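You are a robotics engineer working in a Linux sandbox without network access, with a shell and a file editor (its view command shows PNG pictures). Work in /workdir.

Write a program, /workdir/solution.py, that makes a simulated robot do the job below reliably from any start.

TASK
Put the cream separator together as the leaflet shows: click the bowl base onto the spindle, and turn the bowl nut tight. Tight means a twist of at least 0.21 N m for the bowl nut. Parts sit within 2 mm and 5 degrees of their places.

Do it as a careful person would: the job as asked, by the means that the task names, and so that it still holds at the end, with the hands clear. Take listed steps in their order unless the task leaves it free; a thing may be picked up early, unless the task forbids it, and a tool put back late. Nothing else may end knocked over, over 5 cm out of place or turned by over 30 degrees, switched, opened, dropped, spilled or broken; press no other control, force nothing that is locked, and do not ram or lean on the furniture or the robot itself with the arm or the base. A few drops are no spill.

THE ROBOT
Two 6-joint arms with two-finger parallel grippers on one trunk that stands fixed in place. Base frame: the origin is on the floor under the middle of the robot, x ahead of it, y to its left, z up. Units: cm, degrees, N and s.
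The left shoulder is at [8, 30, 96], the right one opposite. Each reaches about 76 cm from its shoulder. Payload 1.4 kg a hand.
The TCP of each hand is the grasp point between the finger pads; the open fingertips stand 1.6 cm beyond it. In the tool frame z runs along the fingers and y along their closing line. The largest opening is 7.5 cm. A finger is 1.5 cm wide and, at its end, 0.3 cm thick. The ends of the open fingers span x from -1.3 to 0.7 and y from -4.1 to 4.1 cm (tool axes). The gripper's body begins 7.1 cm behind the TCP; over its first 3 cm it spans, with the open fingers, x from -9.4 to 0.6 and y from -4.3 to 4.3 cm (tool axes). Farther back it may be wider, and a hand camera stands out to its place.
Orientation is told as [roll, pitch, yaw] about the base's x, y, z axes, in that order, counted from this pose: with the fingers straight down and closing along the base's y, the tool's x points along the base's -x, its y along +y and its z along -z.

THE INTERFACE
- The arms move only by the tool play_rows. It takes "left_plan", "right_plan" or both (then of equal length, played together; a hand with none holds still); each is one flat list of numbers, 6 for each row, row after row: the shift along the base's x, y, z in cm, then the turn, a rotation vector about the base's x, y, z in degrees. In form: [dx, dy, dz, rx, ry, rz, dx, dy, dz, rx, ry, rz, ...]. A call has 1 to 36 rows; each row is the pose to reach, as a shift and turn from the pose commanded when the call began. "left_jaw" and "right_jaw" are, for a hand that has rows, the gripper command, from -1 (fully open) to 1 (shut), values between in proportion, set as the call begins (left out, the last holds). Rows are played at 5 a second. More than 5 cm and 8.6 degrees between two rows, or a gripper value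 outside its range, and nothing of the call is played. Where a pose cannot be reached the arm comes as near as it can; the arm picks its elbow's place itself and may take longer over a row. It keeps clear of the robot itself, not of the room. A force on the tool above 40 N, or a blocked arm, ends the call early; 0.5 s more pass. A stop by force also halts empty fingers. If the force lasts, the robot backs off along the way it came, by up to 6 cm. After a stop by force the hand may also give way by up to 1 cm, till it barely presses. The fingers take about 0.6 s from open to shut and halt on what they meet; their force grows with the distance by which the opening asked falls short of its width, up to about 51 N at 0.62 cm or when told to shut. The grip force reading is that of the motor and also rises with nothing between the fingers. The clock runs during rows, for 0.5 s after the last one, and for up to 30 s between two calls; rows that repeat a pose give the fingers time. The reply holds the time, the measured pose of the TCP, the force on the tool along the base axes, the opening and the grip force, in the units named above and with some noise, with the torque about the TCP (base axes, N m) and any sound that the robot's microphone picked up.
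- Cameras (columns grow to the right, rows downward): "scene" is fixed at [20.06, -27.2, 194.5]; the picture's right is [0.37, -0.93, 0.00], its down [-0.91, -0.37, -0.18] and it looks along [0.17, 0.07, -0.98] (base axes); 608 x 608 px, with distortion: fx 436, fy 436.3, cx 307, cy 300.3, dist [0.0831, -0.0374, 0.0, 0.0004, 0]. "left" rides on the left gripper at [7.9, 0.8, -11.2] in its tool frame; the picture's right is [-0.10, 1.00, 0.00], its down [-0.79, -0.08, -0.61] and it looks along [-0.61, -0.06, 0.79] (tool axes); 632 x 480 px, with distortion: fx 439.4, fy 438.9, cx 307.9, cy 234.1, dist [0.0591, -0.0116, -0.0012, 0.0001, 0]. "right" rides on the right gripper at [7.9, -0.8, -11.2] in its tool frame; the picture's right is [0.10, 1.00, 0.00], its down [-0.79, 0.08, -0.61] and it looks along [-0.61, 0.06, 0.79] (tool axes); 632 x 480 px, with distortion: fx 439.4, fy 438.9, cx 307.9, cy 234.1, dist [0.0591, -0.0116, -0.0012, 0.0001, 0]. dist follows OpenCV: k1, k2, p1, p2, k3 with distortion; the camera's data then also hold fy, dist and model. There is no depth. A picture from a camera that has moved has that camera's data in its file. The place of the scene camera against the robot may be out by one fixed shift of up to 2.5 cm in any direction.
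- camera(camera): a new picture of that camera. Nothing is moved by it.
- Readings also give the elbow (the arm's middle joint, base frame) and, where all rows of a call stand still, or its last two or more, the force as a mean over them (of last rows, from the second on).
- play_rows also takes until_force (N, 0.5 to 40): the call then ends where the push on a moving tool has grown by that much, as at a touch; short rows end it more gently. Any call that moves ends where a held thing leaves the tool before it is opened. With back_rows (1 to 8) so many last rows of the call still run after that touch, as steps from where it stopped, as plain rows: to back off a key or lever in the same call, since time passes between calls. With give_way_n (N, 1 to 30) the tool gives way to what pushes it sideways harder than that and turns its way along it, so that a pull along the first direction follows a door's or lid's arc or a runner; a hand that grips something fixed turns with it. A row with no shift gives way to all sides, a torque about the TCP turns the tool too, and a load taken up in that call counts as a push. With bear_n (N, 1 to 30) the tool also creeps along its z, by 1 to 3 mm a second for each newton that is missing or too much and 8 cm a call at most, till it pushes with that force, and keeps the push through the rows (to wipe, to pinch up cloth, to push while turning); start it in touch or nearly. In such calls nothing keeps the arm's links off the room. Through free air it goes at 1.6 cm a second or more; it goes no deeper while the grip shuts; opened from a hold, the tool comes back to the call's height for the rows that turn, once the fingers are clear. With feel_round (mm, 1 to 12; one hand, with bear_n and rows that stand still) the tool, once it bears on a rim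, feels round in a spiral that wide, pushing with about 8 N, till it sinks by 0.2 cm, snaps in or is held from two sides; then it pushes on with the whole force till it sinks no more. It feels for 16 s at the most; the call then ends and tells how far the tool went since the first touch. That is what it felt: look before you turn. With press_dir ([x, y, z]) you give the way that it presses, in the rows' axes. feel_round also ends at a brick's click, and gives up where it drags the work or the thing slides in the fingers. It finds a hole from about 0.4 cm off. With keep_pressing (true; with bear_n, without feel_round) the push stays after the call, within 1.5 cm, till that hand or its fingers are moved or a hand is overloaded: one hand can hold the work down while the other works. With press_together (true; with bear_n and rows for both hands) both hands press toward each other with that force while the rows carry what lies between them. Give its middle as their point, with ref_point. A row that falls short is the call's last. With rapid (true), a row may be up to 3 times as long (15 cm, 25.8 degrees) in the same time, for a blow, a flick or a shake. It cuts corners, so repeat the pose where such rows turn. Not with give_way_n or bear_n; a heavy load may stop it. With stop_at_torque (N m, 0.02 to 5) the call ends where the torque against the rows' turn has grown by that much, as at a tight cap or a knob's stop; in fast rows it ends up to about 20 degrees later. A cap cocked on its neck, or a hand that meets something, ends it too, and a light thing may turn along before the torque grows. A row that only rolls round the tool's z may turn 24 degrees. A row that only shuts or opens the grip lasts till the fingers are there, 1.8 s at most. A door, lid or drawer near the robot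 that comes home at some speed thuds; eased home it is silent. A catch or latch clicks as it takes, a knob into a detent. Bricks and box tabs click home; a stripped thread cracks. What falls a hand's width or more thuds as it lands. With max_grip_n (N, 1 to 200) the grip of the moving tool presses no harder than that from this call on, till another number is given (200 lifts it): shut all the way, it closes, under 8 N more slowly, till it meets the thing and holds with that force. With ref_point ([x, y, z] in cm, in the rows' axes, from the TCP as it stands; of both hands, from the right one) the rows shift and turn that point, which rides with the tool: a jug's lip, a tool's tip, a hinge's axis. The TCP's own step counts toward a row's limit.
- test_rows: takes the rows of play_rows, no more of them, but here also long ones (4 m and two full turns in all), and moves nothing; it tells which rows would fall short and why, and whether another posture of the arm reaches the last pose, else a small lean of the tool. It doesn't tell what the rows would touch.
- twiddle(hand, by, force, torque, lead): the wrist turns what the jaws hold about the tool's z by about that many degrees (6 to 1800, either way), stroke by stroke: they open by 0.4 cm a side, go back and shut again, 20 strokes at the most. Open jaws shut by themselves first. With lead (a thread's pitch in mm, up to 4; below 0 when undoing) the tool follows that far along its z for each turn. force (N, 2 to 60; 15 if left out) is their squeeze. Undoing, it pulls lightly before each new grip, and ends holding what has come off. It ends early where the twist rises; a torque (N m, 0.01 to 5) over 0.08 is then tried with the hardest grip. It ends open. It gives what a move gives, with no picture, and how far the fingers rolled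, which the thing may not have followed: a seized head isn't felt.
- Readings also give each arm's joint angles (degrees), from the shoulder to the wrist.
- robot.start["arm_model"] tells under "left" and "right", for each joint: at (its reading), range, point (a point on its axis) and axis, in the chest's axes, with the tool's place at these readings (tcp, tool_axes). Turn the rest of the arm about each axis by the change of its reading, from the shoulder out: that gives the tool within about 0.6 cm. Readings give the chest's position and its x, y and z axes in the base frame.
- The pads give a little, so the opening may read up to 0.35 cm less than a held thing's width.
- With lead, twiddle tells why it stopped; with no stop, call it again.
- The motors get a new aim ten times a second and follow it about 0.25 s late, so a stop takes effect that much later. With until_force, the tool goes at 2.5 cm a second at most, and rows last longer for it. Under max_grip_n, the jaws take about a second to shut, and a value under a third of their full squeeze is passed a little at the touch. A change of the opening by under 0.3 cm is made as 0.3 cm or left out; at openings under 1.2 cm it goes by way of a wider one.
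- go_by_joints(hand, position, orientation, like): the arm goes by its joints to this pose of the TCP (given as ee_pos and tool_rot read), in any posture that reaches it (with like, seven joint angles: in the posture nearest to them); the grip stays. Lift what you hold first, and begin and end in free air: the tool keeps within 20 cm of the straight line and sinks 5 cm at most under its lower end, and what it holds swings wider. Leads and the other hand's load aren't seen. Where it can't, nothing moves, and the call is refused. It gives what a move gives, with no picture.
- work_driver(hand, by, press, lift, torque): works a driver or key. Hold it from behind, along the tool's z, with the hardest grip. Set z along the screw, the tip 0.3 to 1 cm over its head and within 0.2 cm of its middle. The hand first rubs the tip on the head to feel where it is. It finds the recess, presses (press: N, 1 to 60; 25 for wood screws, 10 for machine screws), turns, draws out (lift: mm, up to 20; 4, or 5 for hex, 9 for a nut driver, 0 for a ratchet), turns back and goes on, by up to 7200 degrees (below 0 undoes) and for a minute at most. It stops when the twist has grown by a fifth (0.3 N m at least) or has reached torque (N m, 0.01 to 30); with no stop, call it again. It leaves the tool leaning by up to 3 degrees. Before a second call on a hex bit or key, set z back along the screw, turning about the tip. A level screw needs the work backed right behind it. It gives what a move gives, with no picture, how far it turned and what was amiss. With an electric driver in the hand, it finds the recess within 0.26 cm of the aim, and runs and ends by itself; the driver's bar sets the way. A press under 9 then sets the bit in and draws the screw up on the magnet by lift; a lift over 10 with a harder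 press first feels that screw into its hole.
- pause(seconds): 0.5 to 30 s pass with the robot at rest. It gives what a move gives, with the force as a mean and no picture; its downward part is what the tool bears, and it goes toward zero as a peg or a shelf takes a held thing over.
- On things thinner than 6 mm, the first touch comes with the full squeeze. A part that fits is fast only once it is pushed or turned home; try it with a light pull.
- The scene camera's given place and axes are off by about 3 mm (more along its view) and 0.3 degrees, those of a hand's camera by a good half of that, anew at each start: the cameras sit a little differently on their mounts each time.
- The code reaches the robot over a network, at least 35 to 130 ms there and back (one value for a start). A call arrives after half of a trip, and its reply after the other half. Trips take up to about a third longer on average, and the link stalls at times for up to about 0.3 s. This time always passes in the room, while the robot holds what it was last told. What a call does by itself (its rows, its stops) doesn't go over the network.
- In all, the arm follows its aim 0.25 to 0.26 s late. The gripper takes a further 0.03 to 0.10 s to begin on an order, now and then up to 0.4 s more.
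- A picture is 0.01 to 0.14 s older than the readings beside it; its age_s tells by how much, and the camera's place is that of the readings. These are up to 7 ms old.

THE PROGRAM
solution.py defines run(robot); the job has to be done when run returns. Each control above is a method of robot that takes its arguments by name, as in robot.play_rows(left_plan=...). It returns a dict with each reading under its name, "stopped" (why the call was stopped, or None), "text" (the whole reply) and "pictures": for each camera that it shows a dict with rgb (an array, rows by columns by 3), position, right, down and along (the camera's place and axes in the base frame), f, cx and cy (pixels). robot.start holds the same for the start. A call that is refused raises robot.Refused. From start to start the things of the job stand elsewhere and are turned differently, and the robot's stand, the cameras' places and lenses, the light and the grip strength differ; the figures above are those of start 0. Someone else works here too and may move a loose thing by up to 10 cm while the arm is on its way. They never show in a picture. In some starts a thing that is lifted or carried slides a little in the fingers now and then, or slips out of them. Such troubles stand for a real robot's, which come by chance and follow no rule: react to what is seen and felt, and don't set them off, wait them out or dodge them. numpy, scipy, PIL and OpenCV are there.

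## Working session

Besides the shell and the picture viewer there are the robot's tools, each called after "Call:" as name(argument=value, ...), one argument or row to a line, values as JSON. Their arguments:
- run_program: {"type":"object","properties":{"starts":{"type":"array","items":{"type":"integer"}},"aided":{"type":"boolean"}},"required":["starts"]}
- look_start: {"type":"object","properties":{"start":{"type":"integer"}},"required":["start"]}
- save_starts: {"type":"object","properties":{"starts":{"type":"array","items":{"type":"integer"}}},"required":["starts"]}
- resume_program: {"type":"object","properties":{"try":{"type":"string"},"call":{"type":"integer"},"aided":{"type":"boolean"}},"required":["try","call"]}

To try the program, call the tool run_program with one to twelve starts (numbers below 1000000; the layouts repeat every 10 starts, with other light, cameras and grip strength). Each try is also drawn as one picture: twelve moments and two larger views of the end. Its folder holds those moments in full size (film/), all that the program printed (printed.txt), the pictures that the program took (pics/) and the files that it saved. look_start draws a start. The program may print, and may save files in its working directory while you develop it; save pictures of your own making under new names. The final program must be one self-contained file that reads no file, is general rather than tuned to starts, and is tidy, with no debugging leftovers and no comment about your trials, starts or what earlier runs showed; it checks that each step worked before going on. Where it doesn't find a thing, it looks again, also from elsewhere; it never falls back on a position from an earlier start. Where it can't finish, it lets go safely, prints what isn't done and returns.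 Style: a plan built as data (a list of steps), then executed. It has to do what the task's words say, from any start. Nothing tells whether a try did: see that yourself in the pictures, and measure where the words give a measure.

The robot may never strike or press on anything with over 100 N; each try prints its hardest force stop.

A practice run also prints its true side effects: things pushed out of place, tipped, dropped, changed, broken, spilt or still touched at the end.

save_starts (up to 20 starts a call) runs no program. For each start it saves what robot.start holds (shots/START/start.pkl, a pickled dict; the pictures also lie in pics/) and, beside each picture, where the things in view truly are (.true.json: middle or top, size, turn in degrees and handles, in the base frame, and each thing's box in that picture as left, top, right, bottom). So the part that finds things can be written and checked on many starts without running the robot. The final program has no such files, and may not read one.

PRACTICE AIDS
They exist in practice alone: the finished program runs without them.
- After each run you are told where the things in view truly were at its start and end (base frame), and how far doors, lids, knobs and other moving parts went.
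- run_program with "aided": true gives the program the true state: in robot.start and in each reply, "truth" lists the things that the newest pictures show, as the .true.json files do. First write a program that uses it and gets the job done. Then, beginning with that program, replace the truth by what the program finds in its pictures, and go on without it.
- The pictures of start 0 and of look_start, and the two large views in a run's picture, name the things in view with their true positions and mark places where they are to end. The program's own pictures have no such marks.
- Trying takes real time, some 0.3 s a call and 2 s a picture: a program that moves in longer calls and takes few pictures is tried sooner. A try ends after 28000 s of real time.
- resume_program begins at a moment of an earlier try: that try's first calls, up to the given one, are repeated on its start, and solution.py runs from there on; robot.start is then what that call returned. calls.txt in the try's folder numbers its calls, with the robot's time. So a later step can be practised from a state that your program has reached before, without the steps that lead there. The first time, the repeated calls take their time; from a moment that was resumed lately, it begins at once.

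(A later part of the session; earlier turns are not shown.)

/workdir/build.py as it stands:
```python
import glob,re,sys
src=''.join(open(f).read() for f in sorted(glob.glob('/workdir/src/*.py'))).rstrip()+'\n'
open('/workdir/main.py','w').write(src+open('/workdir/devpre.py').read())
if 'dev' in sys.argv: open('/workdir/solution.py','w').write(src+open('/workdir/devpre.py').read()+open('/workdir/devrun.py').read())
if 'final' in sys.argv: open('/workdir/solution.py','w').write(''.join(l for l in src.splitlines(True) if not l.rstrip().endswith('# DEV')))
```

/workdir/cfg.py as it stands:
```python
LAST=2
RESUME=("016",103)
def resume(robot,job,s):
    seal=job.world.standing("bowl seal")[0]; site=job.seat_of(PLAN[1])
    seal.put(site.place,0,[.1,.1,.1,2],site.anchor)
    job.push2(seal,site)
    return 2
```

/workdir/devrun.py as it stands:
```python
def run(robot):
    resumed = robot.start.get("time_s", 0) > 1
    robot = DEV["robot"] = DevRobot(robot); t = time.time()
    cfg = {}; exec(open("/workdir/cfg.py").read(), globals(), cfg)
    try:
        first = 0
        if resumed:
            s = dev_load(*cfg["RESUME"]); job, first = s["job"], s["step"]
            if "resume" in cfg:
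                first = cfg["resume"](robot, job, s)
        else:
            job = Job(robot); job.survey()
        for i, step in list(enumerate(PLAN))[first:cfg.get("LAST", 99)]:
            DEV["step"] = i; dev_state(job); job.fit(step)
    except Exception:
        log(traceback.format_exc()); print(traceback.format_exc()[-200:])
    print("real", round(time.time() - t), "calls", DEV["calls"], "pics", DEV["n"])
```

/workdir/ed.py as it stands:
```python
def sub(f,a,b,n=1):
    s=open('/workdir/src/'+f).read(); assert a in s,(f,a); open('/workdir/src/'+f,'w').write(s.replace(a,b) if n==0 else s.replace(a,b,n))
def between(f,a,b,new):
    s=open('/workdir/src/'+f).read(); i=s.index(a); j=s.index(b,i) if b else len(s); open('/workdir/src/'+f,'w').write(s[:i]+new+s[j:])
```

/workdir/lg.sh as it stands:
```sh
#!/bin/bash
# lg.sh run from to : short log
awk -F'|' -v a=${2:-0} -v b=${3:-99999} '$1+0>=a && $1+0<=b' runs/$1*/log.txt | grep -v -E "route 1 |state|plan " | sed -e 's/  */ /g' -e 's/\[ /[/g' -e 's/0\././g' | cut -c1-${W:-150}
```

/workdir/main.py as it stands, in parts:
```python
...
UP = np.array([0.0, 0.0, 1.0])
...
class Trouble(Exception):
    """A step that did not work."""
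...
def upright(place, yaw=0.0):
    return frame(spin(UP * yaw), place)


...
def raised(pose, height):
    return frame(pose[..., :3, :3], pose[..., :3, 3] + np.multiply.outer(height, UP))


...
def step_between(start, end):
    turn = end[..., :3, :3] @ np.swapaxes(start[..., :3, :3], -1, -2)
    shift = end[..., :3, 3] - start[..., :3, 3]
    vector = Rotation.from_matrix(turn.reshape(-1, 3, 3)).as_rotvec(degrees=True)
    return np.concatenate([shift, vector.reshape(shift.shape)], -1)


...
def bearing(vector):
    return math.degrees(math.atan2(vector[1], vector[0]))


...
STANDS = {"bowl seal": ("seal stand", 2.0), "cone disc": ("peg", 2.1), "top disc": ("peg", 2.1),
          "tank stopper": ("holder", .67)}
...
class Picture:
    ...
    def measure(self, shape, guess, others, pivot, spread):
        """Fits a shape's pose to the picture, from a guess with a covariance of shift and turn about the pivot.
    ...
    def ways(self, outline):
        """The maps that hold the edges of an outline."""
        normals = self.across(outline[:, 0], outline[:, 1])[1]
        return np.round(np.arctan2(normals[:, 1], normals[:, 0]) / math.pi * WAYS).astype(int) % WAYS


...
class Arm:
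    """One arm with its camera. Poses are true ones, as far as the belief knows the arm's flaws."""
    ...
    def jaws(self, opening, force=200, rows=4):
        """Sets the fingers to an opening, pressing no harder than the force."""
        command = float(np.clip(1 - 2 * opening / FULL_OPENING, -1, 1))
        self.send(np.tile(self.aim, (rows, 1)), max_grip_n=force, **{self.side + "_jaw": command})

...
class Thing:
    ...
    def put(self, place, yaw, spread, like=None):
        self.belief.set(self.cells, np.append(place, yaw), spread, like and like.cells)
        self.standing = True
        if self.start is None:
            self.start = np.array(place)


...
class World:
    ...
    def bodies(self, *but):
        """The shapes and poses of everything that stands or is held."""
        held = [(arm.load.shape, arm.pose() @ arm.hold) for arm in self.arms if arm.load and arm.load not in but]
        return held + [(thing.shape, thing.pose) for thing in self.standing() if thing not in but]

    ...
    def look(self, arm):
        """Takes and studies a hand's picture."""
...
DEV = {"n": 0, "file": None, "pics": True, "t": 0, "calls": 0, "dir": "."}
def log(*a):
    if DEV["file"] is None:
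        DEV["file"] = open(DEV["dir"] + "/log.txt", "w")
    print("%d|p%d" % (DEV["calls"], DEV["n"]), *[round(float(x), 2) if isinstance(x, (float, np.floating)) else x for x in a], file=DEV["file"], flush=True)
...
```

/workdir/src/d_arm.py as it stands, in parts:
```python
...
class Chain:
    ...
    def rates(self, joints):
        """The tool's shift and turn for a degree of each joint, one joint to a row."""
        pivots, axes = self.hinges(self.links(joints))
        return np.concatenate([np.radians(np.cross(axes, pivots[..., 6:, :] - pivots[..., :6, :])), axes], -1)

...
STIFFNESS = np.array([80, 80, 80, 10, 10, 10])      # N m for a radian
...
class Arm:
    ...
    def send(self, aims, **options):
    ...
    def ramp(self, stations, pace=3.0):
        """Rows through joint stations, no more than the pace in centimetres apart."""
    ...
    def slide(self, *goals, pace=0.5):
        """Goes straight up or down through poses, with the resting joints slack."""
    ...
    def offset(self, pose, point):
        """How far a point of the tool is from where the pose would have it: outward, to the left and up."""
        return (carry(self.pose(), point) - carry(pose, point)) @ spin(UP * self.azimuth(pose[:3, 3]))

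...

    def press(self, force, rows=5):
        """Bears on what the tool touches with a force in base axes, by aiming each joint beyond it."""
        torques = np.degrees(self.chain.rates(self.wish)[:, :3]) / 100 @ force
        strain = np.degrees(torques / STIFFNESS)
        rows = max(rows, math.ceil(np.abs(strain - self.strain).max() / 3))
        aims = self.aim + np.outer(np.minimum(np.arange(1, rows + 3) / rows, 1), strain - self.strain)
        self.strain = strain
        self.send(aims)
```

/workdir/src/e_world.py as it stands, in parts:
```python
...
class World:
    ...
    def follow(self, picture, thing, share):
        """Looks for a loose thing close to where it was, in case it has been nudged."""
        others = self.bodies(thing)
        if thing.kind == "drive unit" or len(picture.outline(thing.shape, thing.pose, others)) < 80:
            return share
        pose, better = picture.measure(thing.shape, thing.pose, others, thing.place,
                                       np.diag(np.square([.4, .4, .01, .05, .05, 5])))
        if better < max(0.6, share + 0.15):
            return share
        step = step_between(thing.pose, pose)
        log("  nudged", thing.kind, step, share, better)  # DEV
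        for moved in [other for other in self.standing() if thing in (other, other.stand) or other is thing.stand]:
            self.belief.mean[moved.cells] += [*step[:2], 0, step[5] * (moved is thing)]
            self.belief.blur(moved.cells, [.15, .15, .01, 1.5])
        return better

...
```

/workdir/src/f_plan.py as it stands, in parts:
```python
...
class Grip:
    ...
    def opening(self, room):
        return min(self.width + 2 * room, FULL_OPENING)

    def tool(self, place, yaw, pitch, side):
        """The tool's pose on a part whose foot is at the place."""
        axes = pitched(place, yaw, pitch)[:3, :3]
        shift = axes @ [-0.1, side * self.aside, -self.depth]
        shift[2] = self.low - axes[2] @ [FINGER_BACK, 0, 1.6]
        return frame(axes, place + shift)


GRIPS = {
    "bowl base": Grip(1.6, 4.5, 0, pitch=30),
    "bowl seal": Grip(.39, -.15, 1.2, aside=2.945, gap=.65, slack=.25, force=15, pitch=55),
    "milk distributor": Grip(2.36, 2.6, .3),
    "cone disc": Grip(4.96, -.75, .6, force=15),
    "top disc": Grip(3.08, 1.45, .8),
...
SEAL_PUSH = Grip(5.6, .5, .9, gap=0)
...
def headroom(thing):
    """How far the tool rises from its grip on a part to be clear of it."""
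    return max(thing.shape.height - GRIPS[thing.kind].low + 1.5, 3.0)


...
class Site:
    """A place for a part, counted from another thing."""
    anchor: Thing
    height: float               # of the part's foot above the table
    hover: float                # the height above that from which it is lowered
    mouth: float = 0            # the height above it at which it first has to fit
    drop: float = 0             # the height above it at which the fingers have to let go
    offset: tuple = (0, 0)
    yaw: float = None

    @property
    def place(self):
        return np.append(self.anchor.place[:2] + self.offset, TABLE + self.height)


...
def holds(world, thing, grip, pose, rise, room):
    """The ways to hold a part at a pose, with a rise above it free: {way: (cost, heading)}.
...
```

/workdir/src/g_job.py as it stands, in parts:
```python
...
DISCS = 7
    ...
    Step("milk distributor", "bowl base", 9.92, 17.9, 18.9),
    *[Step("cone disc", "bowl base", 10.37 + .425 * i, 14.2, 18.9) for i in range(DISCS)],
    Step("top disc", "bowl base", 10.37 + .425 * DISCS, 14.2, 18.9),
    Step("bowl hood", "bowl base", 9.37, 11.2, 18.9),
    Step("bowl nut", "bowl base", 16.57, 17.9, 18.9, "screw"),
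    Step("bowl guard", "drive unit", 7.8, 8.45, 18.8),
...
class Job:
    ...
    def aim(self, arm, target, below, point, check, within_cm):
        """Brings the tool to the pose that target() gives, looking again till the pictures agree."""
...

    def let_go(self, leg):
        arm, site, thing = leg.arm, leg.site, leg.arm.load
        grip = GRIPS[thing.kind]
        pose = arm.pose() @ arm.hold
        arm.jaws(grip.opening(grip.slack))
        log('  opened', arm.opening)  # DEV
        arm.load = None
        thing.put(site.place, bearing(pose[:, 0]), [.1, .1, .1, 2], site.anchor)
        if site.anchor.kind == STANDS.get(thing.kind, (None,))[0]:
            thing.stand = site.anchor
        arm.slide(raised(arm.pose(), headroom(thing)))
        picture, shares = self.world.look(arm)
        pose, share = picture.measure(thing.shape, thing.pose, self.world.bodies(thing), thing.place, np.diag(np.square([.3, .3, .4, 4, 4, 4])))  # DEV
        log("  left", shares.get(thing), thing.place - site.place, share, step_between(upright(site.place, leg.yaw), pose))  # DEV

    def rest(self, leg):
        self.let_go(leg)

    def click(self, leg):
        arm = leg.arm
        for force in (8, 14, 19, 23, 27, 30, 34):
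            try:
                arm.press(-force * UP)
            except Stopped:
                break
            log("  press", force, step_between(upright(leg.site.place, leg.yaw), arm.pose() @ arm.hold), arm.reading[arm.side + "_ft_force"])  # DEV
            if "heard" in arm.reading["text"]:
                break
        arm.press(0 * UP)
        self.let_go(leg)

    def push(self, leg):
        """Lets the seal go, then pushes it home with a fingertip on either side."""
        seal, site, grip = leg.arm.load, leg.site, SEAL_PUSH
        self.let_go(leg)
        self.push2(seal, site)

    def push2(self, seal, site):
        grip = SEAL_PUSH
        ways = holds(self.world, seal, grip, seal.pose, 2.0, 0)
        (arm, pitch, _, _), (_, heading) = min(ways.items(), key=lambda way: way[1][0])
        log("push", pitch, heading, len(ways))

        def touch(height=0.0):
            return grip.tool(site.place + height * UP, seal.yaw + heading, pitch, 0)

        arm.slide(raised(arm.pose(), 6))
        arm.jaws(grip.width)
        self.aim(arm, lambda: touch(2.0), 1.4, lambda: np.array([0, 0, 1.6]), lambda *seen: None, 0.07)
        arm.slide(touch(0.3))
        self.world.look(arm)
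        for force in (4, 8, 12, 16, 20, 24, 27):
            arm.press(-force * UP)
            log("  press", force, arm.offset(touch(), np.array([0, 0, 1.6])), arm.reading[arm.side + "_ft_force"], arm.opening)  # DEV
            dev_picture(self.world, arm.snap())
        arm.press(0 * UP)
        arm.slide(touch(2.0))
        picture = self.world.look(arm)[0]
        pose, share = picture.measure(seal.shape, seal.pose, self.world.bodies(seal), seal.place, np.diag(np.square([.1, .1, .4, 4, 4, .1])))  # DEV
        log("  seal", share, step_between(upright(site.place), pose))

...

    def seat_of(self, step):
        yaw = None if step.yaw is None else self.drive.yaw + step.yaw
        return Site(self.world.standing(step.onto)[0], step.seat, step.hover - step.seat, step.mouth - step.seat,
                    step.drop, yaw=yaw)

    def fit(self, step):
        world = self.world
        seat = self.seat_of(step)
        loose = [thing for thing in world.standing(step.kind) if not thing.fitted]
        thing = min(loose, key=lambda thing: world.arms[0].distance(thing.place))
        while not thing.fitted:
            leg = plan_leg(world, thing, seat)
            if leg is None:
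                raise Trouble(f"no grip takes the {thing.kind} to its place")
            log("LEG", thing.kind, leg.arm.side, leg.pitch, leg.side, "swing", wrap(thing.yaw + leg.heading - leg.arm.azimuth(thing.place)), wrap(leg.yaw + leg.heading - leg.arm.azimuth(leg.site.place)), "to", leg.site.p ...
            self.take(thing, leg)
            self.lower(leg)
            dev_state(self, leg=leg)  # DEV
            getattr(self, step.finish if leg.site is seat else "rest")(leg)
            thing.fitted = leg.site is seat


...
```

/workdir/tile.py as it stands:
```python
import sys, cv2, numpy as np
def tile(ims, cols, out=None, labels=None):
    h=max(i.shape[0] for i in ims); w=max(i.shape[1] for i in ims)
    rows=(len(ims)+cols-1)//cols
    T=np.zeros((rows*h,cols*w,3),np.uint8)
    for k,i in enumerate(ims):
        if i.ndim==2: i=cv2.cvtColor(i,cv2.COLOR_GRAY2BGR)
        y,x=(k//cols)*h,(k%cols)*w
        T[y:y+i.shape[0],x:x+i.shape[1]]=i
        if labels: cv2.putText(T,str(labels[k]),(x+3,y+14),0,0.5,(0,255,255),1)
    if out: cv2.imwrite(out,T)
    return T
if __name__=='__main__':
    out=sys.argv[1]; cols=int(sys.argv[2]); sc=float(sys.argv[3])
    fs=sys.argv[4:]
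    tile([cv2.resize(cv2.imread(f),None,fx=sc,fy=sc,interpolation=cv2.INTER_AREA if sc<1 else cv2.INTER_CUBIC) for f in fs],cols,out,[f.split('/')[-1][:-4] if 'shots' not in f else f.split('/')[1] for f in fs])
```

```bash
cd /workdir && python3 - <<'E'
from ed import *
between('d_arm.py','    def press(self, force, rows=5):',None,'''    def strain_for(self, force):
        """How far beyond its place each joint must be aimed for the tool to push with a force in base axes."""
        torques = np.degrees(self.chain.rates(self.wish)[:, :3]) / 100 @ force
        return np.degrees(torques / STIFFNESS)

    def press(self, force):
        """Pushes straight down on what the tool touches, up to a force, and eases off again."""
        strain = self.strain_for(-force * UP)
        shares = np.linspace(0, 1, max(6, math.ceil(np.abs(strain).max() / 2)))
        self.send(self.aim + np.outer(np.r_[shares[1:], 1, shares[::-2], 0], strain))

''')
between('g_job.py','        for force in (4, 8, 12','        arm.slide(touch(2.0))\n        picture','''        for force in (12, 18, 24, 30):
            try:
                arm.press(force)
            except Stopped:
                pass
            picture = self.world.look(arm)[0]
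            pose, share = picture.measure(seal.shape, seal.pose, self.world.bodies(seal), seal.place, np.diag(np.square([.1, .1, .4, 4, 4, .1])))  # DEV
            log("  press", force, arm.offset(touch(), np.array([0, 0, 1.6])), arm.reading[arm.side + "_ft_force"], share, step_between(upright(site.place), pose))  # DEV
''')
sub('g_job.py','        ways = holds(self.world, seal, grip, seal.pose, 2.0, 0)','        ways = holds(self.world, seal, grip, seal.pose, 2.0, 0); log({w[1]: c for w, c in ways.items()})')
E
python3 build.py dev
```

```text
(no output)
```

Call:
resume_program(
  try="016_start32",
  call=103,
)

```text
start 32: the program ran to its end; ended at 273 s after 17 calls; force stops 0; side effects: none; picture: runs/018_start32/film.png
truly, at the start (base frame, cm): bowl seal middle [43.5, -38.0, 76.2], turned -90.0 degrees; milk distributor middle [48.2, -12.0, 76.7], turned -88.0 degrees; cone disc middle [42.5, 23.4, 76.7], turned -89.0 degrees; cone disc middle [42.7, 15.2, 76.7], turned -89.0 degrees; cone disc middle [42.9, 7.0, 76.7], turned -89.0 degrees; cone disc middle [43.1, -1.2, 76.7], turned -89.0 degrees; cone disc middle [50.7, 23.6, 76.7], turned -89.0 degrees; cone disc middle [50.9, 15.4, 76.7], turned -89.0 degrees; cone disc middle [51.1, 7.2, 76.7], turned -89.0 degrees; top disc middle [51.3, -1.0, 77.6], turned -89.0 degrees; bowl hood middle [43.2, -48.2, 77.6], turned -121.0 degrees; bowl guard middle [54.4, -28.1, 76.7], turned -98.0 degrees; skim spout middle [67.4, 6.5, 75.2], turned 73.0 degrees; cream spout middle [70.6, -29.3, 75.2], turned -73.0 degrees; float chamber middle [57.5, -41.5, 76.2], turned -90.0 degrees; milk float middle [54.0, -57.5, 75.0], turned -101.0 degrees
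truly, at the end (base frame, cm): bowl seal middle [58.4, -13.0, 83.2], turned -20.0 degrees; cone disc middle [42.5, 23.4, 76.7], turned -89.0 degrees; cone disc middle [42.7, 15.2, 76.7], turned -89.0 degrees; cone disc middle [42.9, 7.0, 76.7], turned -89.0 degrees; cone disc middle [43.1, -1.2, 76.7], turned -89.0 degrees; cone disc middle [50.7, 23.6, 76.7], turned -89.0 degrees; cone disc middle [50.9, 15.4, 76.7], turned -89.0 degrees; cone disc middle [51.1, 7.2, 76.7], turned -89.0 degrees; top disc middle [51.3, -1.0, 77.6], turned -89.0 degrees; bowl hood middle [43.2, -48.2, 77.6], turned -121.0 degrees; bowl guard middle [54.4, -28.1, 76.7], turned -98.0 degrees; skim spout middle [67.4, 6.5, 75.2], turned 73.0 degrees; cream spout middle [70.6, -29.3, 75.2], turned -73.0 degrees; float chamber middle [57.5, -41.5, 76.2], turned -90.0 degrees; milk float middle [54.0, -57.5, 75.0], turned -101.0 degrees; milk tank middle [64.0, 25.8, 77.3], turned -92.0 degrees
real 51 calls 120 pics 36
```

```bash
cd /workdir && W=250 ./lg.sh 018 | grep -v settle | head -40; python3 tile.py v/t.jpg 3 0.45 $(ls runs/018*/dev/*.jpg | tail -6)
```

```text
103|p29 {np.int64(35): (np.float64(3.628627097304749), np.int64(20)), np.int64(40): (np.float64(3.105370084059409), np.int64(20)), np.int64(45): (np.float64(2.859722041350766), np.int64(20)), np.int64(50): (np.float64(2.748576151133546), np.int64(20)
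103|p29 push 50 20 6
105|p29 route 3 .02
108|p30 look right jump [.01 -. .03 .05 -.04 .05] seal44 crea0 base83 unit44 skim56
108|p30 aim 0 .07
110|p31 look right jump [-.02 .11 .04 .03 -.06 .11] seal45 crea68 base86 unit53 skim65
112|p32 look right jump [.07 -.15 . .03 .01 -.18] seal42 crea37 base46 unit48 skim56
112|p32 press 12 [.11 .19 .31] [-2.6, -1.9, -.2] .64 [-. .12 .48 -1.11 3.28 -. ]
114|p33 look right jump [-.03 .15 -.01 .01 -.01 .15] seal31 crea87 base81 unit71 skim67
114|p33 press 18 [.11 .06 .04] [-.1, .2, 1.5] .89 [.01 .03 .04 .33 .32 -.01]
116|p34 look right jump [-.01 .05 -.01 . .02 .04] seal31 crea92 base86 unit70 skim72
116|p34 press 24 [.07 .07 .04] [2.3, .7, 1.3] .88 [.01 .04 .05 .39 .25 -.01]
118|p35 look right jump [.08 -.2 -. -.01 .02 -.21] seal30 crea43 base67 unit59 skim69
118|p35 press 30 [-.05 .12 .02] [-.2, -.8, 1.1] .84 [-.01 .09 .03 .23 .49 -. ]
120|p36 look right jump [-.04 .09 -.04 . .05 .07] seal35 crea96 base39 unit47 skim56
120|p36 seal .93 [-. . .1 .47 . -. ]
```

View /workdir/v/t.jpg

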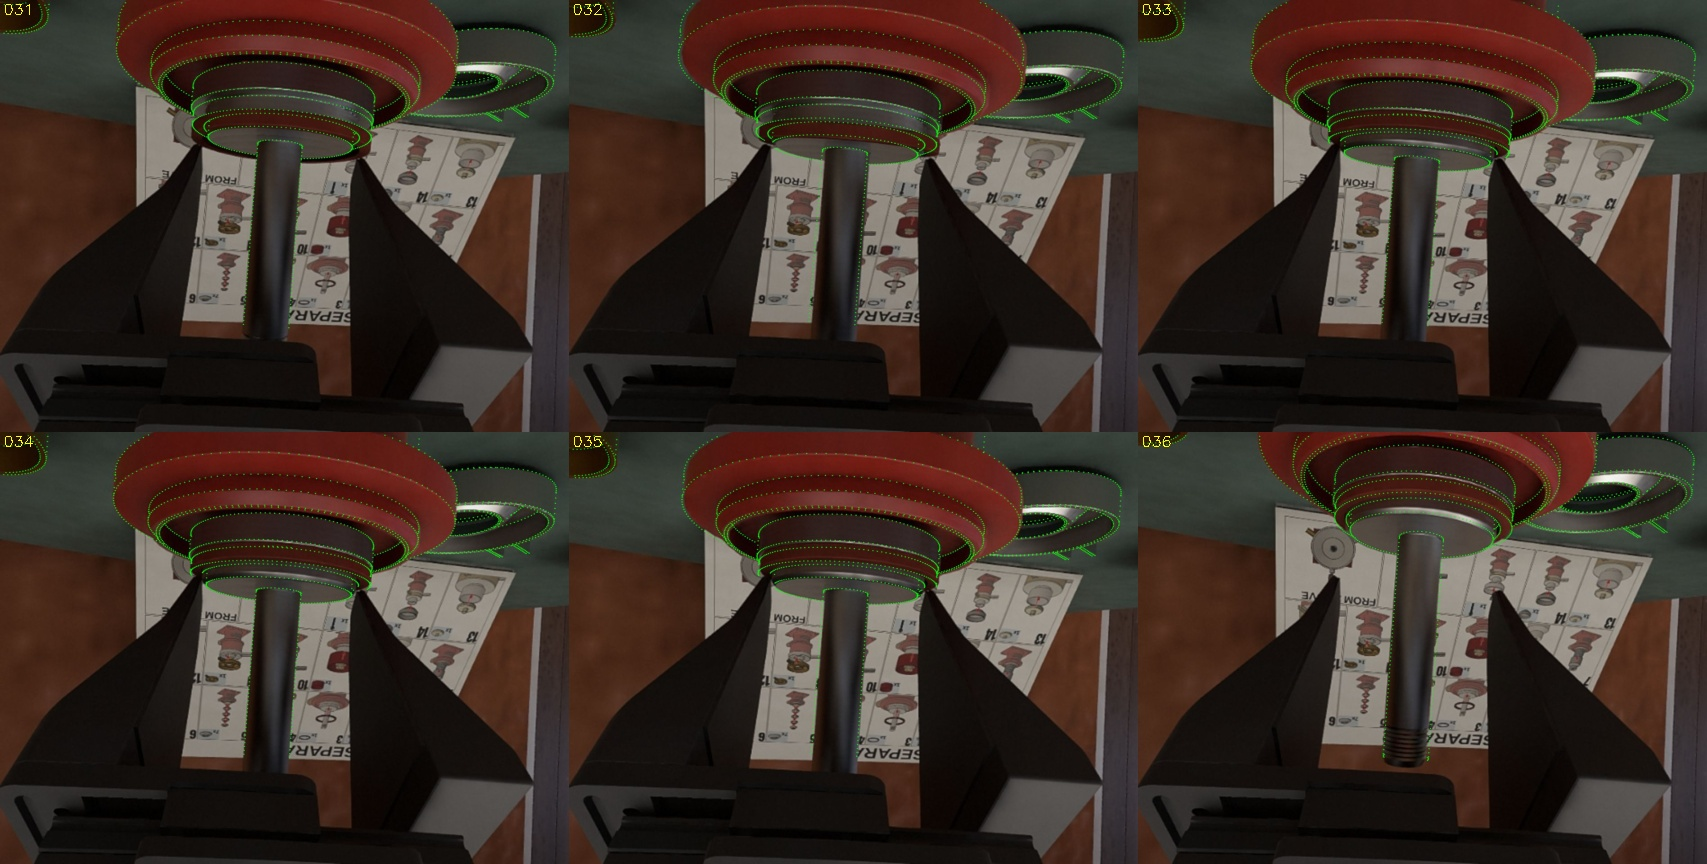

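```bash
cd /workdir
python3 - <<'E'
from ed import *
between('g_job.py','    def let_go(self, leg):','    def seat_of(','''    def let_go(self, leg):
        arm, site, thing = leg.arm, leg.site, leg.arm.load
        grip = GRIPS[thing.kind]
        pose = arm.pose() @ arm.hold
        arm.jaws(grip.opening(grip.slack))
        arm.load = None
        thing.put(site.place + UP * site.drop / 2, bearing(pose[:, 0]), [.1, .1, .1 + site.drop / 4, 2], site.anchor)
        thing.fitted = site.final
        if site.anchor.kind == STANDS.get(thing.kind, (None,))[0]:
            thing.stand = site.anchor
        arm.slide(raised(arm.pose(), headroom(thing)))
        return self.inspect(arm, thing, leg)

    def inspect(self, arm, thing, leg):
        """Measures how a part that was let go sits: its shift and turn from where it belongs."""
        picture, shares = self.world.look(arm)
        pose, share = picture.measure(thing.shape, thing.pose, self.world.bodies(thing), thing.place,
                                      np.diag(np.square([.15, .15, .4, 4, 4, 4])))
        miss = step_between(upright(leg.site.place, leg.yaw if thing.shape.blocks else thing.yaw), pose)
        log("  left", shares.get(thing), thing.place - leg.site.place, share, miss)  # DEV
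        return miss

    def rest(self, leg):
        self.let_go(leg)

    def press(self, arm, force):
        try:
            arm.press(force)
        except Stopped:
            pass

    def click(self, leg):
        arm = leg.arm
        for force in (20, 28, 33):
            self.press(arm, force)
            log("  press", force, step_between(upright(leg.site.place, leg.yaw), arm.pose() @ arm.hold), arm.reading[arm.side + "_ft_force"])  # DEV
            if "heard" in arm.reading["text"]:
                break
        self.let_go(leg)

    def push(self, leg):
        """Lets the seal go on the hub, then pushes it home with a fingertip on either side."""
        seal, site, tips = leg.arm.load, leg.site, np.array([0, 0, 1.6])
        self.let_go(leg)
        ways = holds(self.world, seal, SEAL_PUSH, seal.pose, 2.0, 0)
        (arm, pitch, _, _), (_, heading) = min(ways.items(), key=lambda way: way[1][0])
        yaw = seal.yaw + heading

        def touch(height):
            return SEAL_PUSH.tool(site.place + height * UP, yaw, pitch, 0)

        leg.arm.slide(raised(leg.arm.pose(), 6))
        arm.jaws(SEAL_PUSH.width)
        for force in (22, 29, 33):
            self.aim(arm, lambda: touch(2.0), 1.4, lambda: tips, lambda *seen: None, 0.08)
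            arm.slide(touch(0.2))
            self.press(arm, force)
            arm.slide(touch(2.0))
            seal.put(site.place, seal.yaw, [.1, .1, .3, 2], site.anchor)
            if self.inspect(arm, seal, leg)[2] < 0.16:
                break

    def screw(self, leg):
        raise Trouble("not yet")

''')
sub('g_job.py','''                    step.drop, yaw=yaw)''','''                    step.drop, yaw=yaw, final=True)''')
sub('g_job.py','''            thing.fitted = leg.site is seat
''','')
sub('g_job.py','18.9, "screw")','19.4, "screw", drop=1.7)')
sub('f_plan.py','''    yaw: float = None

    @property''','''    yaw: float = None
    final: bool = False

    @property''')
sub('g_job.py','''10.37 + .425 * i''','''10.37 + .415 * i''')
sub('g_job.py','''10.37 + .425 * DISCS''','''10.37 + .415 * DISCS''')
E
echo "LAST=13" > cfg.py; python3 build.py dev
```

```text
(no output)
```

Call:
run_program(
  starts=[42,41],
)

```text
start 42: the program ran to its end; ended at 106 s after 43 calls; force stops 0; side effects: sep base is still touched; picture: runs/019_start42/film.png
truly, at the start (base frame, cm): bowl seal middle [43.5, -38.0, 76.2], turned -90.0 degrees; milk distributor middle [48.2, -12.0, 76.7], turned -88.0 degrees; cone disc middle [42.5, 23.4, 76.7], turned -89.0 degrees; cone disc middle [42.7, 15.2, 76.7], turned -89.0 degrees; cone disc middle [42.9, 7.0, 76.7], turned -89.0 degrees; cone disc middle [43.1, -1.2, 76.7], turned -89.0 degrees; cone disc middle [50.7, 23.6, 76.7], turned -89.0 degrees; cone disc middle [50.9, 15.4, 76.7], turned -89.0 degrees; cone disc middle [51.1, 7.2, 76.7], turned -89.0 degrees; top disc middle [51.3, -1.0, 77.6], turned -89.0 degrees; bowl hood middle [43.2, -48.2, 77.6], turned -121.0 degrees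; bowl guard middle [54.4, -28.1, 76.7], turned -98.0 degrees; skim spout middle [67.4, 6.5, 75.2], turned 73.0 degrees; cream spout middle [70.6, -29.3, 75.2], turned -73.0 degrees; float chamber middle [57.5, -41.5, 76.2], turned -90.0 degrees; milk float middle [54.0, -57.5, 75.0], turned -101.0 degrees
truly, at the end (base frame, cm): bowl seal middle [43.5, -38.0, 76.2], turned -90.0 degrees; milk distributor middle [48.2, -12.0, 76.7], turned -88.0 degrees; cone disc middle [42.5, 23.4, 76.7], turned -89.0 degrees; cone disc middle [42.7, 15.2, 76.7], turned -89.0 degrees; cone disc middle [42.9, 7.0, 76.7], turned -89.0 degrees; cone disc middle [43.1, -1.2, 76.7], turned -89.0 degrees; cone disc middle [50.7, 23.6, 76.7], turned -89.0 degrees; cone disc middle [50.9, 15.4, 76.7], turned -89.0 degrees; cone disc middle [51.1, 7.2, 76.7], turned -89.0 degrees; top disc middle [51.3, -1.0, 77.6], turned -89.0 degrees; bowl hood middle [43.2, -48.2, 77.6], turned -121.0 degrees; bowl guard middle [54.4, -28.1, 76.7], turned -98.0 degrees; skim spout middle [67.4, 6.5, 75.2], turned 73.0 degrees; cream spout middle [70.6, -29.3, 75.2], turned -73.0 degrees; float chamber middle [57.5, -41.5, 76.2], turned -90.0 degrees; milk float middle [54.0, -57.5, 75.0], turned -101.0 degrees
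           ~~~~~~~~~~~~^^
Refused: row 8 steps farther than a row can; nothing moved

real 119 calls 43 pics 16

start 41: the program ran to its end; ended at 117 s after 48 calls; force stops 0; side effects: sep base is still touched; picture: runs/019_start41/film.png
truly, at the start (base frame, cm): bowl seal middle [42.1, -37.8, 76.2], turned -77.0 degrees; milk distributor middle [40.1, -20.8, 76.7], turned -85.0 degrees; cone disc middle [43.0, 26.0, 76.7], turned -90.0 degrees; cone disc middle [43.0, 17.8, 76.7], turned -90.0 degrees; cone disc middle [43.1, 9.6, 76.7], turned -90.0 degrees; cone disc middle [43.2, 1.4, 76.7], turned -90.0 degrees; cone disc middle [51.2, 26.1, 76.7], turned -90.0 degrees; cone disc middle [51.2, 17.9, 76.7], turned -90.0 degrees; cone disc middle [51.3, 9.7, 76.7], turned -90.0 degrees; top disc middle [51.4, 1.5, 77.6], turned -90.0 degrees; bowl hood middle [40.1, -48.2, 77.6], turned -91.0 degrees; bowl guard middle [54.6, -28.4, 76.7], turned -85.0 degrees; skim spout middle [66.7, 3.8, 75.2], turned 60.0 degrees; cream spout middle [74.5, -29.0, 75.2], turned -62.0 degrees; float chamber middle [54.6, -41.7, 76.2], turned -90.0 degrees; milk float middle [60.0, -54.9, 75.0], turned -101.0 degrees
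truly, at the end (base frame, cm): bowl seal middle [42.1, -37.8, 76.2], turned -77.0 degrees; milk distributor middle [40.1, -20.8, 76.7], turned -85.0 degrees; cone disc middle [43.0, 26.0, 76.7], turned -90.0 degrees; cone disc middle [43.0, 17.8, 76.7], turned -90.0 degrees; cone disc middle [43.1, 9.6, 76.7], turned -90.0 degrees; cone disc middle [43.2, 1.4, 76.7], turned -90.0 degrees; cone disc middle [51.2, 26.1, 76.7], turned -90.0 degrees; cone disc middle [51.2, 17.9, 76.7], turned -90.0 degrees; cone disc middle [51.3, 9.7, 76.7], turned -90.0 degrees; top disc middle [51.4, 1.5, 77.6], turned -90.0 degrees; bowl hood middle [40.1, -48.2, 77.6], turned -91.0 degrees; bowl guard middle [54.6, -28.4, 76.7], turned -85.0 degrees; skim spout middle [66.7, 3.8, 75.2], turned 60.0 degrees; cream spout middle [74.5, -29.0, 75.2], turned -62.0 degrees; float chamber middle [54.6, -41.7, 76.2], turned -90.0 degrees; milk float middle [60.0, -54.9, 75.0], turned -101.0 degrees
           ~~~~~~~~~~~~^^
Refused: row 8 steps farther than a row can; nothing moved

real 135 calls 48 pics 17
```

```bash
cd /workdir; for r in 019_start42 019_start41; do echo $r; ./lg.sh $r | grep -E "LEG|lowered|left |STOP|SHORT|Trouble|press|HEARD"; done
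```

```text
019_start42
5|p2 look left jump [.55 -.02 .45 -.28 -2.5 -.26] top84 tank63 disc55 disc68 peg61 disc59 disc57 disc72 peg60 disc75 peg59 skim68 disc65 unit73
7|p3 look left jump [-.17 .22 -.1 -.04 -.02 .18] top81 crea48 tank63 skim66 disc55 peg86 unit61
9|p4 look left jump [.14 -.01 -.05 -.04 .06 .11] top76 tank56 disc46 disc63 peg47 disc50 disc58 disc54 peg62 disc63 peg73 skim62 disc54 unit47
11|p5 look left jump [.01 -.18 -.01 -.11 -.01 -.16] dist71 top78 guar75 crea42 disc69 skim65 cham57 disc45 unit63
13|p6 look left jump [.12 -.06 -.04 -.07 -.01 .03] dist61 top78 disc52 disc58 peg50 disc55 disc50 disc49 skim66 disc78 unit65
24|p11 LEG bowl base right 30 0 swing -3.06 1.84 to [58.72 -12.7 82.24]
42|p16 lowered [.04 -. .11] .34
 self.press(arm, force)
 File "solution.py", line 1603, in press
 arm.press(force)
 File "solution.py", line 1013, in press
019_start41
5|p2 look left jump [.06 -.61 -.27 -.36 -3.24 3.01] top86 disc78 disc61 disc66 disc78 disc90 disc91 disc92 unit62 tank62 skim72
7|p3 look left jump [-.1 -.26 .14 .11 -.1 .21] top88 hold94 crea56 disc85 guar100 unit74 tank67 skim69
9|p4 look left jump [.46 -.02 -.1 -.12 -.16 -.28] top90 dist70 disc88 disc58 disc71 disc73 disc81 peg92 disc85 unit69 base80 tank77 skim65
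11|p5 look left jump [.01 .01 .05 .04 -.07 -.01] top96 dist75 nut84 stop83 hold91 crea64 guar86 seal82 stan87 unit70 base76 hood93 skim71 cham61
13|p6 look left jump [.04 -.12 -.02 -.02 .02 -.06] top82 dist76 disc75 disc60 disc78 guar93 unit71 base75 skim78
24|p11 LEG bowl base right 30 0 swing -2.15 2.27 to [58.22 -13.3 82.24]
47|p17 lowered [.08 -.01 .05] .43
 self.press(arm, force)
 File "solution.py", line 1603, in press
 arm.press(force)
 File "solution.py", line 1013, in press
```

```bash
cd /workdir && python3 - <<'E'
from ed import *
between('d_arm.py','        strain = self.strain_for(-force * UP)',None,'''        peak = self.aim + self.strain_for(-force * UP)
        self.send(np.vstack([self.ramp([self.aim, peak], 1.8), peak, self.ramp([peak, self.aim], 3.6), self.aim]))

''')
E
python3 build.py dev
```

```text
(no output)
```

Call:
run_program(
  starts=[42,41,44],
)

```text
start 42: the program ran to its end; ended at 149 s after 60 calls; force stops 0; side effects: none; picture: runs/020_start42/film.png
truly, at the start (base frame, cm): bowl seal middle [43.5, -38.0, 76.2], turned -90.0 degrees; milk distributor middle [48.2, -12.0, 76.7], turned -88.0 degrees; cone disc middle [42.5, 23.4, 76.7], turned -89.0 degrees; cone disc middle [42.7, 15.2, 76.7], turned -89.0 degrees; cone disc middle [42.9, 7.0, 76.7], turned -89.0 degrees; cone disc middle [43.1, -1.2, 76.7], turned -89.0 degrees; cone disc middle [50.7, 23.6, 76.7], turned -89.0 degrees; cone disc middle [50.9, 15.4, 76.7], turned -89.0 degrees; cone disc middle [51.1, 7.2, 76.7], turned -89.0 degrees; top disc middle [51.3, -1.0, 77.6], turned -89.0 degrees; bowl hood middle [43.2, -48.2, 77.6], turned -121.0 degrees; bowl guard middle [54.4, -28.1, 76.7], turned -98.0 degrees; skim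 spout middle [67.4, 6.5, 75.2], turned 73.0 degrees; cream spout middle [70.6, -29.3, 75.2], turned -73.0 degrees; float chamber middle [57.5, -41.5, 76.2], turned -90.0 degrees; milk float middle [54.0, -57.5, 75.0], turned -101.0 degrees
truly, at the end (base frame, cm): bowl seal middle [43.5, -38.0, 76.2], turned -90.0 degrees; milk distributor middle [48.2, -12.0, 76.7], turned -88.0 degrees; cone disc middle [42.5, 23.4, 76.7], turned -89.0 degrees; cone disc middle [42.7, 15.2, 76.7], turned -89.0 degrees; cone disc middle [42.9, 7.0, 76.7], turned -89.0 degrees; cone disc middle [43.1, -1.2, 76.7], turned -89.0 degrees; cone disc middle [50.7, 23.6, 76.7], turned -89.0 degrees; cone disc middle [50.9, 15.4, 76.7], turned -89.0 degrees; cone disc middle [51.1, 7.2, 76.7], turned -89.0 degrees; top disc middle [51.3, -1.0, 77.6], turned -89.0 degrees; bowl hood middle [43.2, -48.2, 77.6], turned -121.0 degrees; bowl guard middle [54.4, -28.1, 76.7], turned -98.0 degrees; skim spout middle [67.4, 6.5, 75.2], turned 73.0 degrees; cream spout middle [70.6, -29.3, 75.2], turned -73.0 degrees; float chamber middle [57.5, -41.5, 76.2], turned -90.0 degrees; milk float middle [54.0, -57.5, 75.0], turned -101.0 degrees
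kages/numpy/_core/_methods.py", line 47, in _amin
    return umr_minimum(a, axis, None, out, keepdims, initial, where)
ValueError: zero-size array to reduction operation minimum which has no identity

real 161 calls 60 pics 19

start 41: the program ran to its end; ended at 153 s after 60 calls; force stops 0; side effects: none; picture: runs/020_start41/film.png
truly, at the start (base frame, cm): bowl seal middle [42.1, -37.8, 76.2], turned -77.0 degrees; milk distributor middle [40.1, -20.8, 76.7], turned -85.0 degrees; cone disc middle [43.0, 26.0, 76.7], turned -90.0 degrees; cone disc middle [43.0, 17.8, 76.7], turned -90.0 degrees; cone disc middle [43.1, 9.6, 76.7], turned -90.0 degrees; cone disc middle [43.2, 1.4, 76.7], turned -90.0 degrees; cone disc middle [51.2, 26.1, 76.7], turned -90.0 degrees; cone disc middle [51.2, 17.9, 76.7], turned -90.0 degrees; cone disc middle [51.3, 9.7, 76.7], turned -90.0 degrees; top disc middle [51.4, 1.5, 77.6], turned -90.0 degrees; bowl hood middle [40.1, -48.2, 77.6], turned -91.0 degrees; bowl guard middle [54.6, -28.4, 76.7], turned -85.0 degrees; skim spout middle [66.7, 3.8, 75.2], turned 60.0 degrees; cream spout middle [74.5, -29.0, 75.2], turned -62.0 degrees; float chamber middle [54.6, -41.7, 76.2], turned -90.0 degrees; milk float middle [60.0, -54.9, 75.0], turned -101.0 degrees
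truly, at the end (base frame, cm): bowl seal middle [42.1, -37.8, 76.2], turned -77.0 degrees; milk distributor middle [40.1, -20.8, 76.7], turned -85.0 degrees; cone disc middle [43.0, 26.0, 76.7], turned -90.0 degrees; cone disc middle [43.0, 17.8, 76.7], turned -90.0 degrees; cone disc middle [43.1, 9.6, 76.7], turned -90.0 degrees; cone disc middle [43.2, 1.4, 76.7], turned -90.0 degrees; cone disc middle [51.2, 26.1, 76.7], turned -90.0 degrees; cone disc middle [51.2, 17.9, 76.7], turned -90.0 degrees; cone disc middle [51.3, 9.7, 76.7], turned -90.0 degrees; top disc middle [51.4, 1.5, 77.6], turned -90.0 degrees; bowl hood middle [40.1, -48.2, 77.6], turned -91.0 degrees; bowl guard middle [54.6, -28.4, 76.7], turned -85.0 degrees; skim spout middle [66.7, 3.8, 75.2], turned 60.0 degrees; cream spout middle [74.5, -29.0, 75.2], turned -62.0 degrees; float chamber middle [54.6, -41.7, 76.2], turned -90.0 degrees; milk float middle [60.0, -54.9, 75.0], turned -101.0 degrees
kages/numpy/_core/_methods.py", line 47, in _amin
    return umr_minimum(a, axis, None, out, keepdims, initial, where)
ValueError: zero-size array to reduction operation minimum which has no identity

real 162 calls 60 pics 19

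start 44: the program ran to its end; ended at 141 s after 57 calls; force stops 0; side effects: none; picture: runs/020_start44/film.png
truly, at the start (base frame, cm): bowl seal middle [42.9, -39.1, 76.2], turned -99.0 degrees; milk distributor middle [40.1, -19.0, 76.7], turned -84.0 degrees; cone disc middle [42.2, 23.8, 76.7], turned -89.0 degrees; cone disc middle [42.3, 15.6, 76.7], turned -89.0 degrees; cone disc middle [42.4, 7.4, 76.7], turned -89.0 degrees; cone disc middle [42.5, -0.8, 76.7], turned -89.0 degrees; cone disc middle [50.4, 23.9, 76.7], turned -89.0 degrees; cone disc middle [50.5, 15.7, 76.7], turned -89.0 degrees; cone disc middle [50.6, 7.5, 76.7], turned -89.0 degrees; top disc middle [50.7, -0.7, 77.6], turned -89.0 degrees; bowl hood middle [40.7, -49.3, 77.6], turned -90.0 degrees; bowl guard middle [54.0, -27.3, 76.7], turned -94.0 degrees; skim spout middle [65.0, 5.7, 75.2], turned 74.0 degrees; cream spout middle [73.3, -33.9, 75.2], turned -89.0 degrees; float chamber middle [54.0, -41.8, 76.2], turned -92.0 degrees; milk float middle [55.8, -52.3, 75.0], turned -105.0 degrees
truly, at the end (base frame, cm): bowl seal middle [42.9, -39.1, 76.2], turned -99.0 degrees; milk distributor middle [40.1, -19.0, 76.7], turned -84.0 degrees; cone disc middle [42.2, 23.8, 76.7], turned -89.0 degrees; cone disc middle [42.3, 15.6, 76.7], turned -89.0 degrees; cone disc middle [42.4, 7.4, 76.7], turned -89.0 degrees; cone disc middle [42.5, -0.8, 76.7], turned -89.0 degrees; cone disc middle [50.4, 23.9, 76.7], turned -89.0 degrees; cone disc middle [50.5, 15.7, 76.7], turned -89.0 degrees; cone disc middle [50.6, 7.5, 76.7], turned -89.0 degrees; top disc middle [50.7, -0.7, 77.6], turned -89.0 degrees; bowl hood middle [40.7, -49.3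, 77.6], turned -90.0 degrees; bowl guard middle [54.0, -27.3, 76.7], turned -94.0 degrees; skim spout middle [65.0, 5.7, 75.2], turned 74.0 degrees; cream spout middle [73.3, -33.9, 75.2], turned -89.0 degrees; float chamber middle [54.0, -41.8, 76.2], turned -92.0 degrees; milk float middle [55.8, -52.3, 75.0], turned -105.0 degrees
kages/numpy/_core/_methods.py", line 47, in _amin
    return umr_minimum(a, axis, None, out, keepdims, initial, where)
ValueError: zero-size array to reduction operation minimum which has no identity

real 154 calls 57 pics 19
```

```bash
cd /workdir; for r in 020_start42 020_start41 020_start44; do echo $r; ./lg.sh $r | grep -E "LEG|lowered|\| ?p[0-9]+ left |STOP|SHORT|Trouble|press|HEARD"; done
```

```text
020_start42
24|p11 LEG bowl base right 30 0 swing -3.12 1.81 to [58.69 -12.68 82.24]
51|p18 lowered [.07 -.04 .08] .6
52|p18 HEARD ['heard: snap']
52|p18 press 20 [.1 -.05 -.03 .13 -.77 .06] [-2.3, 1.3, 3.7]
55|p19 left .73 [-.01 -.03 -.04] .79 [-.02 .01 -.03 .34 -.08 . ]
55|p19 LEG bowl seal right 55 1 swing -38.5 1.82 to [58.64 -12.7 82.98]
020_start41
24|p11 LEG bowl base right 30 0 swing -2.14 2.26 to [58.23 -13.29 82.24]
45|p17 lowered [.07 -.01 .06] .45
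46|p17 press 20 [.01 -.08 .04 .35 -.64 -.05] [-1.2, .1, 2.8]
47|p17 HEARD ['heard: snap']
47|p17 press 28 [-.05 -.03 -.09 .21 -.47 .04] [-1.6, .8, 1.9]
50|p18 left .81 [-.02 -.02 -.03] .81 [-.01 -.02 .02 .23 -.45 . ]
50|p18 LEG bowl seal right 55 1 swing -27.86 2.28 to [58.21 -13.32 82.98]
020_start44
24|p11 LEG bowl base right 30 0 swing -3.74 1.13 to [58.36 -12.08 82.24]
46|p17 lowered [-.08 -.01 .16] .08
47|p17 HEARD ['heard: snap']
47|p17 press 20 [-.1 -.04 .05 -.11 .09 .08] [-3.0, -1.0, 1.6]
50|p18 left .72 [-.03 -.03 -.07] .78 [-.03 -.03 -.06 .17 -.33 . ]
50|p18 LEG bowl seal right 55 1 swing -27.61 1.2 to [58.39 -12.16 82.98]
```

```bash
cd /workdir && tail -32 runs/020_start44/log.txt | cut -c1-200
```

```text
    DEV["step"] = i; dev_state(job); job.fit(step)
                                     ~~~~~~~^^^^^^
  File "solution.py", line 1655, in fit
    self.take(thing, leg)
    ~~~~~~~~~^^^^^^^^^^^^
  File "solution.py", line 1531, in take
    self.aim(arm, lambda: raised(grasp(), rise), rise, lambda: np.zeros(3), check, 0.08)
    ~~~~~~~~^^^^^^^^^^^^^^^^^^^^^^^^^^^^^^^^^^^^^^^^^^^^^^^^^^^^^^^^^^^^^^^^^^^^^^^^^^^^
  File "solution.py", line 1500, in aim
    check(*self.world.look(arm))
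           ~~~~~~~~~~~~~~~^^^^^
  File "solution.py", line 1157, in look
    shares[thing] = self.follow(picture, thing, shares[thing])
                    ~~~~~~~~~~~^^^^^^^^^^^^^^^^^^^^^^^^^^^^^^^
  File "solution.py", line 1176, in follow
    pose, better = picture.measure(thing.shape, thing.pose, others, thing.place,
                   ~~~~~~~~~~~~~~~^^^^^^^^^^^^^^^^^^^^^^^^^^^^^^^^^^^^^^^^^^^^^^
                                   np.diag(np.square([.4, .4, .01, .05, .05, 5])))
                                   ^^^^^^^^^^^^^^^^^^^^^^^^^^^^^^^^^^^^^^^^^^^^^^^
  File "solution.py", line 420, in measure
    shifts, scores = self.match([(shape, guess)], 3 * math.sqrt(spread.diagonal()[:3].max()) * self.scale(middle), others)
                     ~~~~~~~~~~^^^^^^^^^^^^^^^^^^^^^^^^^^^^^^^^^^^^^^^^^^^^^^^^^^^^^^^^^^^^^^^^^^^^^^^^^^^^^^^^^^^^^^^^^^^
  File "solution.py", line 488, in match
    edges, skin, planes, about = look_of(members, others, self.eye, 2.5 * shrink / self.scale(place))
                                 ~~~~~~~^^^^^^^^^^^^^^^^^^^^^^^^^^^^^^^^^^^^^^^^^^^^^^^^^^^^^^^^^^^^^
  File "solution.py", line 545, in look_of
    hole = shape.corners[:, 0].min() - 0.7
           ~~~~~~~~~~~~~~~~~~~~~~~^^
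    return umr_minimum(a, axis, None, out, keepdims, initial, where)
ValueError: zero-size array to reduction operation minimum which has no identity
```

```bash
cd /workdir && python3 - <<'E'
from ed import *
sub('e_world.py','if thing.kind == "drive unit" or len(','if thing.kind not in GRIPS or len(')
E
python3 build.py dev
```

```text
(no output)
```

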